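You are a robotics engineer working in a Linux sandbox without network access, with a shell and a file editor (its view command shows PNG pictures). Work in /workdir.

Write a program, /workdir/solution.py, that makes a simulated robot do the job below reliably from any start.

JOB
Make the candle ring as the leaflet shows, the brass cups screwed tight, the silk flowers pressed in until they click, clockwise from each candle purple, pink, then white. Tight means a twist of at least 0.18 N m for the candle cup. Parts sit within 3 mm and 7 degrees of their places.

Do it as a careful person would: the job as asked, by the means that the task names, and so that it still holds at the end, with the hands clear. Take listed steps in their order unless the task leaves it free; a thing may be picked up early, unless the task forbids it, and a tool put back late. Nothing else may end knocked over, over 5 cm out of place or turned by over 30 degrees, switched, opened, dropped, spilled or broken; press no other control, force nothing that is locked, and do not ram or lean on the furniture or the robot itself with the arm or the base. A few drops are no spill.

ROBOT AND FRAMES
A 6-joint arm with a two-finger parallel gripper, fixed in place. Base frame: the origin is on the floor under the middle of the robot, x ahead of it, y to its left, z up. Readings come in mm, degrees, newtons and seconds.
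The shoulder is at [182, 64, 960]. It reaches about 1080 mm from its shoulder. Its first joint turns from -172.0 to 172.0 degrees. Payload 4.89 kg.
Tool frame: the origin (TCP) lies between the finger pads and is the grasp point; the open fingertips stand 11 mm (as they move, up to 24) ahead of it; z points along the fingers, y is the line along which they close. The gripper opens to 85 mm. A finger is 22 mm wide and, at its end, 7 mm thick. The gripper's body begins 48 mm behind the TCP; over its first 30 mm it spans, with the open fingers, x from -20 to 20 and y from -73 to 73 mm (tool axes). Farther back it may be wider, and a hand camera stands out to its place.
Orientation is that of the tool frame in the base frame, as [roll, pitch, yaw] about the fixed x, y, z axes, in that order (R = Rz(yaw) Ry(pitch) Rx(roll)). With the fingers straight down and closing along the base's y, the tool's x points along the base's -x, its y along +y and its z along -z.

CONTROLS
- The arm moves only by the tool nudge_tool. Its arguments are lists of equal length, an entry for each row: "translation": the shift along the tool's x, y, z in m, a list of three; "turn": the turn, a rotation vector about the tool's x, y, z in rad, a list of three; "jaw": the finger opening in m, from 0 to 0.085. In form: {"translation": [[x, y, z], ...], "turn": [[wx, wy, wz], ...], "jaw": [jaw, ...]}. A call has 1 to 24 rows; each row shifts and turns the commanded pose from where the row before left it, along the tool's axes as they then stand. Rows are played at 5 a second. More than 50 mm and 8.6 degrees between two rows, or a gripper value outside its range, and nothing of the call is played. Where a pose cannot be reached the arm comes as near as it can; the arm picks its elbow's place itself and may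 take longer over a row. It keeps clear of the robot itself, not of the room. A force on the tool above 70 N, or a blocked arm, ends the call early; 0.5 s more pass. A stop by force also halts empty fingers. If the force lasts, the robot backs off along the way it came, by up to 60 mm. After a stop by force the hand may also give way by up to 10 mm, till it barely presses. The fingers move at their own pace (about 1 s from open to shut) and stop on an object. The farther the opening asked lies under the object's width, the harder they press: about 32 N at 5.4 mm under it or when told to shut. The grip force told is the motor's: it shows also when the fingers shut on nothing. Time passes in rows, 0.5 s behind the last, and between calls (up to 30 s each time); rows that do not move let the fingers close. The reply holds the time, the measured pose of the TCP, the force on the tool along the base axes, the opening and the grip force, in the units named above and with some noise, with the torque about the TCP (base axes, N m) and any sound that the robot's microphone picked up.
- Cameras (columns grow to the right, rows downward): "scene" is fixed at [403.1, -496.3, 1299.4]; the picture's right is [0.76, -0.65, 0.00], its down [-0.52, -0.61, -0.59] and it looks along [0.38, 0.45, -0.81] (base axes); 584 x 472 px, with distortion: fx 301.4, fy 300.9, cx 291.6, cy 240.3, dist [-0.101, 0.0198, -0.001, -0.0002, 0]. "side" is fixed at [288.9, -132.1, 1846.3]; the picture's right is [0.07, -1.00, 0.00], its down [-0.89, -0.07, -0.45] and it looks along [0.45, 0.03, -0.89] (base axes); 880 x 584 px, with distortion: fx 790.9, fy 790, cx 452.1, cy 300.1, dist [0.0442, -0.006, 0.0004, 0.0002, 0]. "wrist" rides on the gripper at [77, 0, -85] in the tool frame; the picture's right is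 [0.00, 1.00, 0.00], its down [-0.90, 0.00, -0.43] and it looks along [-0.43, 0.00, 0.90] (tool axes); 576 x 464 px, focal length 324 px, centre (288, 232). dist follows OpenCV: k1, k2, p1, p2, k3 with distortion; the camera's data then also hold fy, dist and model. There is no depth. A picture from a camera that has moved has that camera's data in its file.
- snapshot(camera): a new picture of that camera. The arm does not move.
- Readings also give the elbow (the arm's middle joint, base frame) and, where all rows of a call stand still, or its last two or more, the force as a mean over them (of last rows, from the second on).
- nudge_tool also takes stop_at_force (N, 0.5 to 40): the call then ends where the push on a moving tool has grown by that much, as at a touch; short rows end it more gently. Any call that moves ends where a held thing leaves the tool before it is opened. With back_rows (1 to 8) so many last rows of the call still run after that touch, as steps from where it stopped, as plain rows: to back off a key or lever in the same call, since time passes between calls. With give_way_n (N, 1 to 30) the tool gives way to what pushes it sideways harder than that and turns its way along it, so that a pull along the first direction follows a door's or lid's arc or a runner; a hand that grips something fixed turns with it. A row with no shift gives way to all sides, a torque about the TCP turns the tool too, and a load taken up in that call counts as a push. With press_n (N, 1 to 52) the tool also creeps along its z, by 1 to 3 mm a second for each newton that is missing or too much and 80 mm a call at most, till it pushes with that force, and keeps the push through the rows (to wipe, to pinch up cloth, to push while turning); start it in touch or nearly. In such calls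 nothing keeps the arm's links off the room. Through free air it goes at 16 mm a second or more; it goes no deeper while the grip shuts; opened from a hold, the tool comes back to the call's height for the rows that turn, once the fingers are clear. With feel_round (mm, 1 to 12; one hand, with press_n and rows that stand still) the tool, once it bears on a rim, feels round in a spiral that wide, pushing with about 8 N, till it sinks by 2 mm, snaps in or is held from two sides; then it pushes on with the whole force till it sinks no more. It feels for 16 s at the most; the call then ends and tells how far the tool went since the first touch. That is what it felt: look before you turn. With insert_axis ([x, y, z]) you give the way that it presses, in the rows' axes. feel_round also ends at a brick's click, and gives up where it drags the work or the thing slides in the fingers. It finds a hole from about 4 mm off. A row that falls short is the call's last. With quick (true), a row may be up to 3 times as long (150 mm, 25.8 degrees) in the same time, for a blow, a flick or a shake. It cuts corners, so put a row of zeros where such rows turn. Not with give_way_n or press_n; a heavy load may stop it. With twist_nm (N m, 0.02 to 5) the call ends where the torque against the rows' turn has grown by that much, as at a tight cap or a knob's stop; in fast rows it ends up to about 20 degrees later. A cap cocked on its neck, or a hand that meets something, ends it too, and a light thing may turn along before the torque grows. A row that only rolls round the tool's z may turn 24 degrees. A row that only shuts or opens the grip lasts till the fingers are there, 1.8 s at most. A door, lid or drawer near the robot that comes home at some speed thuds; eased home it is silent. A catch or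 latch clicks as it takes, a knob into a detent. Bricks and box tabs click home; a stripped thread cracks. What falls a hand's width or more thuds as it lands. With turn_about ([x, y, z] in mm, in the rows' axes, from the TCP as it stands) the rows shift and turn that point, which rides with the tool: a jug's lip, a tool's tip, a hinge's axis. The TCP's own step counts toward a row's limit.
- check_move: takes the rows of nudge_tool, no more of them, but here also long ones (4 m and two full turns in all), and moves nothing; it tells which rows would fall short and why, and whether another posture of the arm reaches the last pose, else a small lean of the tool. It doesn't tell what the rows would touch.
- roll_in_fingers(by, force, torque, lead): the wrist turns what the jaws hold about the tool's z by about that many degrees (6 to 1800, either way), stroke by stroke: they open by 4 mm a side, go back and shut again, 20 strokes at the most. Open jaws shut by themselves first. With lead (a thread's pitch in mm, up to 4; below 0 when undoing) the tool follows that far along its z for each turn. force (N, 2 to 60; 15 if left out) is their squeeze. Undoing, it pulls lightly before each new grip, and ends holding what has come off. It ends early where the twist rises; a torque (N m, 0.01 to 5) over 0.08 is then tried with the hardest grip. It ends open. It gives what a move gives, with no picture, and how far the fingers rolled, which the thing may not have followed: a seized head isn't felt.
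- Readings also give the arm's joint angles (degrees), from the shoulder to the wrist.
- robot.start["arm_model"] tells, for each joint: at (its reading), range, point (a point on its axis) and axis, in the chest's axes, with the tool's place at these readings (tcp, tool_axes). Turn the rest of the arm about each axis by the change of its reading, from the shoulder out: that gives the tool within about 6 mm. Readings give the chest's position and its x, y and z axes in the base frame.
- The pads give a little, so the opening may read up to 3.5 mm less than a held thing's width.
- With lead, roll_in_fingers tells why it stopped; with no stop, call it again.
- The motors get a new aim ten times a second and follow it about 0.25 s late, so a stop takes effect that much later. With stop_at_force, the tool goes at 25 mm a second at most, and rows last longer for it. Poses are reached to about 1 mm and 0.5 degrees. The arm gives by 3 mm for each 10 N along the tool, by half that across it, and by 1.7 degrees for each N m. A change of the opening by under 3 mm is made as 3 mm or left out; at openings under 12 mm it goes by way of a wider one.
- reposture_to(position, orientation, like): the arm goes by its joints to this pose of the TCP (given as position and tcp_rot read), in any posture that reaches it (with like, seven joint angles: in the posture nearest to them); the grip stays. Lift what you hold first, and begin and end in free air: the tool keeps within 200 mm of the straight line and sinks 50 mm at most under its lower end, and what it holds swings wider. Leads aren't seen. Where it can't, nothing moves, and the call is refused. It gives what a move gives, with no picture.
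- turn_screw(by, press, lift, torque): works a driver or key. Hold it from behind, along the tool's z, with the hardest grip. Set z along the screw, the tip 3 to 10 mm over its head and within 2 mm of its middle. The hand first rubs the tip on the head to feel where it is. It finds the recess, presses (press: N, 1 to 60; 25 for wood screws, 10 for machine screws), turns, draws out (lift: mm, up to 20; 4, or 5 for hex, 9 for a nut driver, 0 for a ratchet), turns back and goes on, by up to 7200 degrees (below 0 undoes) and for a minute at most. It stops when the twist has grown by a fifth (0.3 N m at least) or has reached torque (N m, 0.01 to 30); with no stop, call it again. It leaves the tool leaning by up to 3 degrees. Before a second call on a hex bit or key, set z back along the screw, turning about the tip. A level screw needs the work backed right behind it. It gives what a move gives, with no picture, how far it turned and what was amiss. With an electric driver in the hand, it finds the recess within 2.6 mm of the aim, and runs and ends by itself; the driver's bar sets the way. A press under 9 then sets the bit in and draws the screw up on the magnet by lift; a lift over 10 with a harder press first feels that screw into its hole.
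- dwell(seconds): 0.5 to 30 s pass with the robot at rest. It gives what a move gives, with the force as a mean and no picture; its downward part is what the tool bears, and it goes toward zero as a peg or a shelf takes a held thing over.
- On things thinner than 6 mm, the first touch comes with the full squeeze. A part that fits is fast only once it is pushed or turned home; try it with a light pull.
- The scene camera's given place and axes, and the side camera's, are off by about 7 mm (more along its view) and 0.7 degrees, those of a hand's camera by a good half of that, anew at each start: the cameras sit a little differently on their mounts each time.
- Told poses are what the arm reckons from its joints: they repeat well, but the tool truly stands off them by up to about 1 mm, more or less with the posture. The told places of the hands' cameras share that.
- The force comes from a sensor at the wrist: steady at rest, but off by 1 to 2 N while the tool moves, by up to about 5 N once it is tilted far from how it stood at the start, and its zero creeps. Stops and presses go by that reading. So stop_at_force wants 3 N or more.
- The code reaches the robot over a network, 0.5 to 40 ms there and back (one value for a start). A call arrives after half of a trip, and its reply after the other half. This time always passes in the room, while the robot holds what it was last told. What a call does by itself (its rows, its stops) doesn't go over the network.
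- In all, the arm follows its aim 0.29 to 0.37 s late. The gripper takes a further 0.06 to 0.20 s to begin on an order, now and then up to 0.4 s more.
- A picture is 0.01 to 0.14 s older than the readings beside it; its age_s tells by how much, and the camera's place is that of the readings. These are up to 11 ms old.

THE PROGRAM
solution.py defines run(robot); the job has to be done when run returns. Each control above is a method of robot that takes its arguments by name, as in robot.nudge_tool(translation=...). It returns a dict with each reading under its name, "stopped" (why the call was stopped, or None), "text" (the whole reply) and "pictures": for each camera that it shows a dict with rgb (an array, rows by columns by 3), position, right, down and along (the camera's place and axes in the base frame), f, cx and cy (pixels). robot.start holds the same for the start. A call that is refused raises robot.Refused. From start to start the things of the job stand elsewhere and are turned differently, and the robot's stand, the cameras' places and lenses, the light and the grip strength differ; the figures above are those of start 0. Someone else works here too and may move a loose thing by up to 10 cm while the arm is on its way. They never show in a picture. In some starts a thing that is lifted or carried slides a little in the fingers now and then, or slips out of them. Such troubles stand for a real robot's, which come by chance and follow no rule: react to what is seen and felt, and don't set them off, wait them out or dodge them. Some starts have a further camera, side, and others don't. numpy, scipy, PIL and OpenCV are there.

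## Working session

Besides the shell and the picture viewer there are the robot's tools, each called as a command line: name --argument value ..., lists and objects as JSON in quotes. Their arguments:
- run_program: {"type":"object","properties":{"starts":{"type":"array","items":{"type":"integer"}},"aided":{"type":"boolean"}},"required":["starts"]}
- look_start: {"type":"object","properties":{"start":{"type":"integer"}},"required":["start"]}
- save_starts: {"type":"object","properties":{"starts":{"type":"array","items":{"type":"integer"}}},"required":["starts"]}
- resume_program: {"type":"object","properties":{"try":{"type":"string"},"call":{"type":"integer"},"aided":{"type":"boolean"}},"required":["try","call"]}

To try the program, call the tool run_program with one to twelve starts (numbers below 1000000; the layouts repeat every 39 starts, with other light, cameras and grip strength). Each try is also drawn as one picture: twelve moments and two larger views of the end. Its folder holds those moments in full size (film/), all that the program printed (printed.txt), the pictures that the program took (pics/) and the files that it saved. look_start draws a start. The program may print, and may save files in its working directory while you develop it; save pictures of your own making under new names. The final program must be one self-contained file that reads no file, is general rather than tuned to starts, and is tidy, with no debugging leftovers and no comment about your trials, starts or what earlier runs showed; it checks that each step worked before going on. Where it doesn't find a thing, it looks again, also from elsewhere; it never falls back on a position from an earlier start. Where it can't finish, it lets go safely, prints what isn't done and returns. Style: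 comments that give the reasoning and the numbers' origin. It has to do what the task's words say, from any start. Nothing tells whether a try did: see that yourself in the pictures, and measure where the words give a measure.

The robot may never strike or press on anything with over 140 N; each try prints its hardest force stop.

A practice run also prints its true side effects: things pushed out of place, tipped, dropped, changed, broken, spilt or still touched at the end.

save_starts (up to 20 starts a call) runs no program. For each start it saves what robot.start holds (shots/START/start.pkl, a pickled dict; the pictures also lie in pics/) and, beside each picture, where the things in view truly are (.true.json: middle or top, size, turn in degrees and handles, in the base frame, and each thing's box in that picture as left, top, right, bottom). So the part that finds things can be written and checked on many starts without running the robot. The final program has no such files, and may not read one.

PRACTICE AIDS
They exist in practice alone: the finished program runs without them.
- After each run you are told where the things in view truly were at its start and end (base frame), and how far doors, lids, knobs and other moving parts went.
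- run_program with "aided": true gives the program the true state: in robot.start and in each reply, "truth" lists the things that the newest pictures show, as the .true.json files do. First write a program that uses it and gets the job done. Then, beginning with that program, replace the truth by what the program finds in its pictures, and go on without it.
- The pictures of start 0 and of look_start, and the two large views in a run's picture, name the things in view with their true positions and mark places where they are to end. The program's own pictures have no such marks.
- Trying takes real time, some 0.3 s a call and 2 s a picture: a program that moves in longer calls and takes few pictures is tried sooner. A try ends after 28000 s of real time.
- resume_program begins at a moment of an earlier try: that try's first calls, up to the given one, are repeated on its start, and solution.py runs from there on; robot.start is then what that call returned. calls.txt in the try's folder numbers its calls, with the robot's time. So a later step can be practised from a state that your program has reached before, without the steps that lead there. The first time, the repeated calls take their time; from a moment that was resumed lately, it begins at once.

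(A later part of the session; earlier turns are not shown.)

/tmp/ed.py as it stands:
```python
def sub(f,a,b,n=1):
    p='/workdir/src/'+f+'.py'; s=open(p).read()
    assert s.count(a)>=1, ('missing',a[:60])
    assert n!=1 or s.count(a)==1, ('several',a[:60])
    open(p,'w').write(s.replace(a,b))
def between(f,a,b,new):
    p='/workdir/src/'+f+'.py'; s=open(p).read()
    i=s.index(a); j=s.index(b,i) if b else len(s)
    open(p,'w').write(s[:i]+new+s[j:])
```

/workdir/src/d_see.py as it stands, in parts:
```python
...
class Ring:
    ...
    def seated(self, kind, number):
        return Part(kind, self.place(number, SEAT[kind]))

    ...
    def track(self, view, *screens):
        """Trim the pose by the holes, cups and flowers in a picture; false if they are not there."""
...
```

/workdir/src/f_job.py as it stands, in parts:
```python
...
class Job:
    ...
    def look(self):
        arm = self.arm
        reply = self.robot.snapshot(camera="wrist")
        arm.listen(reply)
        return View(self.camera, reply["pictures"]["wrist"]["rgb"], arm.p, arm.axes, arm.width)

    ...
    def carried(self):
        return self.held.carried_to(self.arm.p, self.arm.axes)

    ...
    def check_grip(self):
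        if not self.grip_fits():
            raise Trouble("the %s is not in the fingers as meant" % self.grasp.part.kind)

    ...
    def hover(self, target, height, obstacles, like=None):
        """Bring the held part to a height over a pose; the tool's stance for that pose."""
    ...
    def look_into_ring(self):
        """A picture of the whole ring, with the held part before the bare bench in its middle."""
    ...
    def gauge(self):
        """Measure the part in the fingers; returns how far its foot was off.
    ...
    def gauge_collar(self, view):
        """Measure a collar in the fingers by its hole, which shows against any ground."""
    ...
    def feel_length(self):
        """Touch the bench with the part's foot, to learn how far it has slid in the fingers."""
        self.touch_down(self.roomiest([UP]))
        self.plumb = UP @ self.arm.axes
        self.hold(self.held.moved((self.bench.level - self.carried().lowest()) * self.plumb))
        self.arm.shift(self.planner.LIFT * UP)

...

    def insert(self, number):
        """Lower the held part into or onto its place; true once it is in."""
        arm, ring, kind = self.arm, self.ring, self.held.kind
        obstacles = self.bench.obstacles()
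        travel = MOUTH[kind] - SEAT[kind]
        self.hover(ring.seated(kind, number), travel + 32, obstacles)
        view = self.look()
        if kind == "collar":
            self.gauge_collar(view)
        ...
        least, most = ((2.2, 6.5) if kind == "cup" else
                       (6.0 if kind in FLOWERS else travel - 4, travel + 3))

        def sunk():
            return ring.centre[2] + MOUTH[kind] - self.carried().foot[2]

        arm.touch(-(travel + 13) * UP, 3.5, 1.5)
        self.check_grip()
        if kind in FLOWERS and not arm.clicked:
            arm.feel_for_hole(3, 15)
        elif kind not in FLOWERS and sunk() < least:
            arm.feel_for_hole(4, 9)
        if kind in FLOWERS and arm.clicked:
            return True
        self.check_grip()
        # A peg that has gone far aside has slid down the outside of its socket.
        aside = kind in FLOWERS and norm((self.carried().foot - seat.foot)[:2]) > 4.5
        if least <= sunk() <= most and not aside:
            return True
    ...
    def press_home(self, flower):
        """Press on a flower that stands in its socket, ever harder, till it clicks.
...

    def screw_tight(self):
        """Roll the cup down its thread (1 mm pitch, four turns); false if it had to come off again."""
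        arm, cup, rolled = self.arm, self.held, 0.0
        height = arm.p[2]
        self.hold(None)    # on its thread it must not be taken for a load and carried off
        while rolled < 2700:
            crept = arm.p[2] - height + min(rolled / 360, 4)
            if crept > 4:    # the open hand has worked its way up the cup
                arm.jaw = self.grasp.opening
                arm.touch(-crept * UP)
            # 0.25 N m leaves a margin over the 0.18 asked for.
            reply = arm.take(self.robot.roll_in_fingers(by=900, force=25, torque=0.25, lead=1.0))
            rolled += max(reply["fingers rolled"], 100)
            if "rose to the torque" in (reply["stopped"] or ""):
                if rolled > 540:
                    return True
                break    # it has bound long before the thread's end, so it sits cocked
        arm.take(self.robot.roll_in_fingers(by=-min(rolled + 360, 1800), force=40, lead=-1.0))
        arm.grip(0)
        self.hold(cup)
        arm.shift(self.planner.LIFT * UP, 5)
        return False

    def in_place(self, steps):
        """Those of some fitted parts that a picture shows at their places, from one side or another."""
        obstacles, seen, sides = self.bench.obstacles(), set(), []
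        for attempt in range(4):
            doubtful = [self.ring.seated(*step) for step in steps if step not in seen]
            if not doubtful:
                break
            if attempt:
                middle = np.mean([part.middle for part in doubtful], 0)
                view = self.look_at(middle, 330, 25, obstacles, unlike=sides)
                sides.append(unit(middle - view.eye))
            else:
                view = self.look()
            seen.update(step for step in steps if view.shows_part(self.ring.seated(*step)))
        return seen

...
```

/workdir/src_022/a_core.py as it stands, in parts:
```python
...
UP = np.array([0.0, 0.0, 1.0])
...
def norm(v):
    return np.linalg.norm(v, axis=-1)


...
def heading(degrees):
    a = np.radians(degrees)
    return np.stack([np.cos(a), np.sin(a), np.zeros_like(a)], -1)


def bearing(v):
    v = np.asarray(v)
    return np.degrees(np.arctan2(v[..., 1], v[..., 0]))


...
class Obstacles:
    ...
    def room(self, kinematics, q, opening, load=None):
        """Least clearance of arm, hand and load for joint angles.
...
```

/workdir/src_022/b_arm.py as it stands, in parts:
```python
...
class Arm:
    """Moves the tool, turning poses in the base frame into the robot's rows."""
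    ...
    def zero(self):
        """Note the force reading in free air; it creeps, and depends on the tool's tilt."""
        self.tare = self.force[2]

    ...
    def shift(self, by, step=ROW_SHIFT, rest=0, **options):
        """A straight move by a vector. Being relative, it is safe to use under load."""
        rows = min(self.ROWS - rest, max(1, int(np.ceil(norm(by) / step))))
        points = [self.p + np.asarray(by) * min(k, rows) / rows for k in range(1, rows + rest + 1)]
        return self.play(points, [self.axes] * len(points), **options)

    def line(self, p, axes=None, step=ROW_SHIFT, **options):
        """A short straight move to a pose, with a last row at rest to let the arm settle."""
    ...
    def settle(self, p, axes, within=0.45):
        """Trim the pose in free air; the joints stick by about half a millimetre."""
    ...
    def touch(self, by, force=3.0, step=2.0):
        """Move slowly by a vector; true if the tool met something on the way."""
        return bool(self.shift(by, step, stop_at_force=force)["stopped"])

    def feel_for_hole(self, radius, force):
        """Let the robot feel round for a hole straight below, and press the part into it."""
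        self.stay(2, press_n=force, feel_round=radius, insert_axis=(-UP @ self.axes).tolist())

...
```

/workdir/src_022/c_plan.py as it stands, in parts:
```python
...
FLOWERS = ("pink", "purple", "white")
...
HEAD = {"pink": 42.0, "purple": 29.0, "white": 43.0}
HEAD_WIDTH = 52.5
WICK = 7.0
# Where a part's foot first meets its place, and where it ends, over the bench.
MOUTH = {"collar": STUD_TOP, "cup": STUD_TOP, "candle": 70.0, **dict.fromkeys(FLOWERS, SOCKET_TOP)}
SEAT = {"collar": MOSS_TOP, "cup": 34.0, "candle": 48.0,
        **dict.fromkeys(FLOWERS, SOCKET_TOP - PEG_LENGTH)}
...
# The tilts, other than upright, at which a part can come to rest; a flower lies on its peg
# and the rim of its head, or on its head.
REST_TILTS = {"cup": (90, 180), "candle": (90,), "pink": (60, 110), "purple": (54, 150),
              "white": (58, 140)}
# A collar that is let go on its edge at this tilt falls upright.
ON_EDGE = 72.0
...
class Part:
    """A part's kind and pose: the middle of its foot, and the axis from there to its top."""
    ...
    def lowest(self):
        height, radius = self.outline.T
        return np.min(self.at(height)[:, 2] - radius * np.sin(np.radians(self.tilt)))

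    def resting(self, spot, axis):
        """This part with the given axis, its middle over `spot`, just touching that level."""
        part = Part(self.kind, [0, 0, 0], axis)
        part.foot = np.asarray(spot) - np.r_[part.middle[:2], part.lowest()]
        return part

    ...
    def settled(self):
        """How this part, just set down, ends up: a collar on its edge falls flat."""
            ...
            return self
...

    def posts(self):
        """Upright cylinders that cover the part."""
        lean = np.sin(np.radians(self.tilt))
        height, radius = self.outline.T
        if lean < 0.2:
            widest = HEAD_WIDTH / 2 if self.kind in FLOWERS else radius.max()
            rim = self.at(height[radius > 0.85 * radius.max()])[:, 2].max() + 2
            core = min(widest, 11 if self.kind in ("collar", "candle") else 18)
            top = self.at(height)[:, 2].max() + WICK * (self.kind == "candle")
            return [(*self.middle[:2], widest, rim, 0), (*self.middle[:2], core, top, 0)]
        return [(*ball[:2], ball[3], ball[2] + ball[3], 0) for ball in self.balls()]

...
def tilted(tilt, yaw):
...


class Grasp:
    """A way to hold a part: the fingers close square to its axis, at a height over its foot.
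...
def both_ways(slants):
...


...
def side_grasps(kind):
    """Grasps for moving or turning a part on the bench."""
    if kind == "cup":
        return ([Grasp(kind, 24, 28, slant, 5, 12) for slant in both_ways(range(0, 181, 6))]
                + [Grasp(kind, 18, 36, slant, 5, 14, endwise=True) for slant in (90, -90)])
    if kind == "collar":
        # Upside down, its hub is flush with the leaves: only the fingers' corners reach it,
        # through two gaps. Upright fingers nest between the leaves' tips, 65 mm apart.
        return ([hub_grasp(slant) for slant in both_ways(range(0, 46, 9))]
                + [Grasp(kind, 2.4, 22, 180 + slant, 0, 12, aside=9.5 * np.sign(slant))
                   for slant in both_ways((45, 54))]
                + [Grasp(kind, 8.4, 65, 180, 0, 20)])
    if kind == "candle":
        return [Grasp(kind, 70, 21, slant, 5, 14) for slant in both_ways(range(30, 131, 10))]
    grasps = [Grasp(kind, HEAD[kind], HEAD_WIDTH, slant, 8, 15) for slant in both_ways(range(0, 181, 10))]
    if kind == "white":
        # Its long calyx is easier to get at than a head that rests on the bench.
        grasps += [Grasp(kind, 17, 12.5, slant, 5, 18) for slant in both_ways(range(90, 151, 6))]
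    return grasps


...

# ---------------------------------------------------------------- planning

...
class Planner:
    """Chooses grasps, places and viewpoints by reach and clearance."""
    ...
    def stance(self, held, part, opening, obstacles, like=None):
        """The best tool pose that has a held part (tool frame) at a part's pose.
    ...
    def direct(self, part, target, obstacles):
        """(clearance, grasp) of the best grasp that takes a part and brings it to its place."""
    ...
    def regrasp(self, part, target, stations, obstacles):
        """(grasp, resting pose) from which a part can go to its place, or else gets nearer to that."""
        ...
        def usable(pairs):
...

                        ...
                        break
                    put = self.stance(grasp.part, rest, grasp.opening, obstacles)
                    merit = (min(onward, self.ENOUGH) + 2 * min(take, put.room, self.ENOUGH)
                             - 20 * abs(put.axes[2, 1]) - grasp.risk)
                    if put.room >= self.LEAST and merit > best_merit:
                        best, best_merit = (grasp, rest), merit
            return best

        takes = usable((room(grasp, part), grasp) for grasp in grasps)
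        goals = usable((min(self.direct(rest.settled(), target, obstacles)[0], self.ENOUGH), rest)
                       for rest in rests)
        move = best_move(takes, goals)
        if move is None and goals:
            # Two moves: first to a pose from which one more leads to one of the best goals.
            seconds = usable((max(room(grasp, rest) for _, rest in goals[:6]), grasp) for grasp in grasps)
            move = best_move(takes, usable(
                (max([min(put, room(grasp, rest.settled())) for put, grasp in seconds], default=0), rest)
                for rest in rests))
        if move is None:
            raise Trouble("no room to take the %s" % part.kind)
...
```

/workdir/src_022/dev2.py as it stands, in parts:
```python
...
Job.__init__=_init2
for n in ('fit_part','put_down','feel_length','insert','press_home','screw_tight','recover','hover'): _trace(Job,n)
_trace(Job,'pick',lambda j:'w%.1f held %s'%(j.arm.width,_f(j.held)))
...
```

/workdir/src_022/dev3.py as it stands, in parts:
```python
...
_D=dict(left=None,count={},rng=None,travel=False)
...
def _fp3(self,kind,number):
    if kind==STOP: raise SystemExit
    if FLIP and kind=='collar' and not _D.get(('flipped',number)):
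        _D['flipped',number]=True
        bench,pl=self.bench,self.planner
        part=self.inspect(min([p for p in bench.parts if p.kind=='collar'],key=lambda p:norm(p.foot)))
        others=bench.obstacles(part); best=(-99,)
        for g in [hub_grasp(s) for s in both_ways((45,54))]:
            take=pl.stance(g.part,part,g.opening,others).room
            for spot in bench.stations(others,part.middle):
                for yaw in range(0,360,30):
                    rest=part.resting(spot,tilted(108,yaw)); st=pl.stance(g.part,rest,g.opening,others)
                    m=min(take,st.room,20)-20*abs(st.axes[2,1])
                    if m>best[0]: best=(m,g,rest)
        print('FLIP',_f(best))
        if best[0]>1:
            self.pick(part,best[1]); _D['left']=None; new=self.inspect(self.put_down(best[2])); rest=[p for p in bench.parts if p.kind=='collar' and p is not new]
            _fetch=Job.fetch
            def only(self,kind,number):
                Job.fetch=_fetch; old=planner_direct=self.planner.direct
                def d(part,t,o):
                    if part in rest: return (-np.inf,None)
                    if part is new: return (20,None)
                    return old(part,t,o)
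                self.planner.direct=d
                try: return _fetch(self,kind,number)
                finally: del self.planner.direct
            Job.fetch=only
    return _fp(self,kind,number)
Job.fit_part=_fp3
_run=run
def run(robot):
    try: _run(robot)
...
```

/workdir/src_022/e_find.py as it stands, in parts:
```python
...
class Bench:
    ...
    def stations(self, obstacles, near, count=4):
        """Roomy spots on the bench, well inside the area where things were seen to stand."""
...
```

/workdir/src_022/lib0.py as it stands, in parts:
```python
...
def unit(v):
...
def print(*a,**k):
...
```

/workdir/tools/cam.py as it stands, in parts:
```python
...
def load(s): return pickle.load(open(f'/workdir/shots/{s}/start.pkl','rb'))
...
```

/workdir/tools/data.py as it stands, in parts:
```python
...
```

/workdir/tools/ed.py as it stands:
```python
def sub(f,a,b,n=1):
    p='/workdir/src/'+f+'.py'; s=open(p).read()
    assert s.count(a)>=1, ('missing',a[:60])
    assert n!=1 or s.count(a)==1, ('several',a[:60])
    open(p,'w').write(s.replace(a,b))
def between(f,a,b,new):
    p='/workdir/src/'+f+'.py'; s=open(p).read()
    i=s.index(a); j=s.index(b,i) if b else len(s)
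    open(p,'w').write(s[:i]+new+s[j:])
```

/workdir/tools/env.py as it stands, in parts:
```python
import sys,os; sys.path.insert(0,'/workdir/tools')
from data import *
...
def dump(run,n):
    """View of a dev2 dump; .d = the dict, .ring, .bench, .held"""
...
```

```bash
cd /workdir && cat > /tmp/e.py <<'E'
import sys; sys.path.insert(0,'/workdir/tools')
from ed import *
sub('c_plan','''HEAD_WIDTH = 52.5
''','''HEAD_WIDTH = 52.5
# Height at which fingers 22 mm wide can take a flower's stem and stay under its head.
STALK = {"pink": 14.0, "purple": 12.0, "white": 17.0}
''')
sub('c_plan','''# and the rim of its head, or on its head.
REST_TILTS = {"cup": (90, 180), "candle": (90,), "pink": (60, 110), "purple": (54, 150),
              "white": (58, 140)}''','''# and the rim of its head, on the side of its head, or on its top.
REST_TILTS = {"cup": (90, 180), "candle": (90,), "pink": (60, 110, 158), "purple": (54, 150),
              "white": (58, 105, 142)}''')
sub('c_plan','''    def posts(self):''','''    def rolled(self):
        """Where a flower that has been laid down comes to lie if it rolls on over its head."""
        yaw = bearing(self.axis)
        spot = self.middle + 18 * heading(yaw)
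        return self.resting(np.r_[spot[:2], self.lowest()], tilted(self.tilt + 47, yaw))

    def posts(self):''')
between('c_plan','''    grasps = [Grasp(kind, HEAD[kind], HEAD_WIDTH, slant, 8, 15) for''','''# ---------------------------------------------------------------- planning''','''    # The stem is easier to get at than a head that rests on the bench.
    return ([Grasp(kind, HEAD[kind], HEAD_WIDTH, slant, 8, 15) for slant in both_ways(range(0, 181, 10))]
            + [Grasp(kind, STALK[kind], 13, slant, 5, 18) for slant in both_ways(range(90, 151, 6))])


def rest_axes(kind):
    """The ways in which a part can be set down on the bench."""
    if kind in FLOWERS:
        standing, tilts = [], REST_TILTS[kind]
    else:
        standing, tilts = ([UP, -UP], [ON_EDGE]) if kind == "collar" else ([UP], [90])
    return standing + [tilted(tilt, yaw) for tilt in tilts for yaw in range(0, 360, 30)]


''')
sub('c_plan','''        takes = usable((room(grasp, part), grasp) for grasp in grasps)
        goals = usable((min(self.direct(rest.settled(), target, obstacles)[0], self.ENOUGH), rest)
                       for rest in rests)
''','''        def promise(rest):
            """The room for going on from a rest; it counts less if the part may roll out of it."""
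            onward = min(self.direct(rest.settled(), target, obstacles)[0], self.ENOUGH)
            rolls = part.kind == "white" or part.kind in FLOWERS and rest.tilt > 90
            if rolls and onward > self.LEAST and self.direct(rest.rolled(), target, obstacles)[0] < 3:
                return self.LEAST + onward / 4
            return onward

        takes = usable((room(grasp, part), grasp) for grasp in grasps)
        goals = usable((promise(rest), rest) for rest in rests)
''')
between('f_job','''    def insert(self, number):''','''    def screw_tight(self):''','''    def insert(self, number, offset):
        """Lower the held part into or onto its place; true once it is in.

        It aims farther from the camera by `offset`: along that line the foot is least well known.
        """
        arm, ring, kind = self.arm, self.ring, self.held.kind
        obstacles = self.bench.obstacles()
        travel = MOUTH[kind] - SEAT[kind]
        self.hover(ring.seated(kind, number), travel + 32, obstacles)
        view = self.look()
        if kind == "collar":
            self.gauge_collar(view)
        if not ring.track(view, self.carried()):
            return False
        seat = ring.seated(kind, number)
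        seat.foot += offset * unit((seat.foot - view.eye) * [1, 1, 0])
        _, p, axes = self.planner.stance(self.held, seat, self.grasp.opening, obstacles, like=arm.axes)
        arm.line(p + (travel + 10) * UP, axes, 10)
        arm.settle(p + (travel + 10) * UP, axes)
        arm.zero()
        arm.clicked = False

        def sunk():
            return ring.centre[2] + MOUTH[kind] - self.carried().foot[2]

        arm.touch(-(travel + 13) * UP, 3.5, 1.5)
        self.check_grip()
        if kind in FLOWERS:
            # A peg beside its socket sinks just as deep, so only the click counts.
            if not arm.clicked:
                arm.feel_for_hole(3, 18)
            for force in (26, 38):
                if not arm.clicked and 6 < sunk() < travel + 3:
                    arm.touch(-(4 + 0.3 * force) * UP, force, 1.0)    # the arm gives 0.3 mm a newton
            done = arm.clicked
        else:
            # A cup sinks 4 mm onto its stud before the thread begins.
            least, most = (2.2, 6.5) if kind == "cup" else (travel - 4, travel + 3)
            if sunk() < least:
                arm.feel_for_hole(4, 9)
            self.check_grip()
            done = least <= sunk() <= most
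        if not done:
            arm.shift((travel + 32) * UP, 10)
        return done

''')
sub('f_job','''        for attempt in range(4):
            if kind == "collar":
                if attempt:
                    self.look_into_ring()
            elif self.gauge() > 4 or attempt % 2:
                # It has slid in the fingers, or has missed once.
                self.feel_length()
                self.gauge()
            if self.insert(number) and (kind != "cup" or self.screw_tight()):
''','''        for attempt, offset in enumerate((0, 0, 0) if kind == "collar" else (0, 0, -4.5, 4.5)):
            if kind == "collar":
                if attempt:
                    self.look_into_ring()
            elif self.gauge() > 4 or attempt == 1:
                # It has slid in the fingers, or has missed once.
                self.feel_length()
                self.gauge()
            if self.insert(number, offset) and (kind != "cup" or self.screw_tight()):
''')
sub('f_job','''        if kind in FLOWERS and not arm.clicked:
            self.press_home(self.ring.seated(kind, number))
''','')
sub('dev2',"'insert','press_home',","'insert',")
E
python /tmp/e.py; cat > /tmp/a.py <<'E'
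exec(open('/workdir/tools/env.py').read())
import time
start=pickle.load(open('/workdir/shots/0/start.pkl','rb'))
class R: pass
def planner_for(s):
    r=R(); r.start=pickle.load(open(f'/workdir/shots/{s%39}/start.pkl','rb')); return Planner(Arm(r))
def f(x): return '<%s t%.0f y%.0f>'%(x.foot,x.tilt,bearing(x.axis))
def g(x): return 'sl%.0f w%.0f'%(np.degrees(np.arctan2(-x.part.axis[0],-x.part.axis[2])),x.width)
for s,n,foot,t,y,k in ((71,123,[757.7,-480.2,795.4],143.8,-32,11),(72,123,[598.7,-505.1,796.5],145,-67,11),(71,112,[513.9,-606,796.9],142.5,-105,7),(70,99,[723.8,-237,797.9],142.5,169,3),(70,121,[836,-392.4,796.9],140,16,11),(73,115,[791.1,-598.3,798.9],145,3,11),(39,94,[653.7,-513.4,793.6],135,100,7),(39,108,[880,-414.1,797],142.5,26,11)):
    v=dump(f'023_start{s}',n); b=v.bench; pl=planner_for(s); part=Part('white',foot,tilted(t,y)); k=v.d['todo'][0][1]
    b.parts=[p for p in b.parts if norm(p.middle-part.middle)>30]; o=b.obstacles(); target=v.ring.seated('white',k)
    print('==',s,f(part))
    for step in range(3):
        t0=time.time(); room,gr=pl.direct(part,target,o)
        if room>=1: 
            r2=pl.direct(part.rolled(),target,o); print('  direct %.1f'%room,g(gr),' rolled: %.1f'%r2[0],g(r2[1]) if r2[1] else ''); break
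        try: gr,rest=pl.regrasp(part,target,b.stations(o,part.middle),o)
        except Trouble as e: print('  ',e,time.time()-t0); break
        print('  ',g(gr),'take %.1f put %.1f'%(pl.stance(gr.part,part,gr.opening,o).room,pl.stance(gr.part,rest,gr.opening,o).room),f(rest),'%.1fs'%(time.time()-t0)); part=rest
E
python /tmp/a.py
```

```text
== 71 <[ 757.7 -480.2  795.4] t144 y-32>
   sl-140 w52 take 75.0 put 18.8 <[581.55 114.73 774.44] t105 y120> 6.5s
  direct 16.1 sl54 w52  rolled: -inf 
== 72 <[ 598.7 -505.1  796.5] t145 y-67>
   sl150 w13 take 83.7 put 27.5 <[ 698.07 -401.46  774.94] t105 y60> 6.8s
  direct 14.3 sl54 w52  rolled: -inf 
== 71 <[ 513.9 -606.   796.9] t142 y-105>
   sl96 w13 take 33.6 put 13.9 <[ 508.95 -582.94  740.85] t58 y0> 5.4s
  direct 42.0 sl30 w52  rolled: 17.6 sl54 w52
== 70 <[ 723.8 -237.   797.9] t142 y169>
   sl96 w13 take 38.2 put 13.9 <[ 724.91 -370.12  741.85] t58 y60> 7.2s
  direct 16.3 sl30 w52  rolled: 5.5 sl54 w52
== 70 <[ 836.  -392.4  796.9] t140 y16>
   sl120 w52 take 34.1 put 16.9 <[569.71 211.32 775.44] t105 y150> 8.1s
  direct 13.9 sl48 w52  rolled: -inf 
== 73 <[ 791.1 -598.3  798.9] t145 y3>
   sl-108 w13 take 19.0 put 18.3 <[648.91 257.69 775.44] t105 y150> 7.5s
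  direct 13.9 sl48 w52  rolled: -inf 
== 39 <[ 653.7 -513.4  793.6] t135 y100>
   sl-90 w13 take 25.5 put 19.3 <[684.19 196.6  740.95] t58 y-120> 7.1s
  direct 20.9 sl30 w52  rolled: 9.4 sl48 w52
== 39 <[ 880.  -414.1  797. ] t142 y26>
   sl120 w13 take 71.4 put 20.1 <[666.08 123.22 774.54] t105 y90> 7.7s
  direct 13.2 sl48 w52  rolled: -inf 
```

```bash
cd /workdir && cat > /tmp/e.py <<'E'
import sys; sys.path.insert(0,'/workdir/tools')
from ed import *
sub('dev3','''    if kind==STOP: raise SystemExit
''','''    if kind==STOP: raise SystemExit
    if kind in globals().get('SKIP',()): _D.setdefault('skipped',[]).append(kind); return
''')
sub('dev3','''_run=run
''','''_missing=Job.missing
Job.missing=lambda self:{k:n+_D.get('skipped',[]).count(k) for k,n in _missing(self).items()}
_run=run
''')
sub('c_plan','''            rolls = part.kind == "white" or part.kind in FLOWERS and rest.tilt > 90
            if rolls and onward > self.LEAST and self.direct(rest.rolled(), target, obstacles)[0] < 3:
                return self.LEAST + onward / 4
            return onward
''','''            if onward > self.LEAST and part.kind in FLOWERS:
                if rest.tilt > 90:
                    return self.LEAST
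                if part.kind == "white" and self.direct(rest.rolled(), target, obstacles)[0] < 3:
                    return self.LEAST + onward / 2
            return onward
''')
E
python /tmp/e.py; cat > /tmp/cfg.py <<'E'
DROP={'pink','purple','white'}; CHANCE=0.35; MOST=1; ROWS=16; SEED=0; STOP='candle'; FLIP=False; SKIP={'collar','cup'}
E
./build.sh src/dev2.py src/dev3.py /tmp/cfg.py
```

```text
(no output)
```

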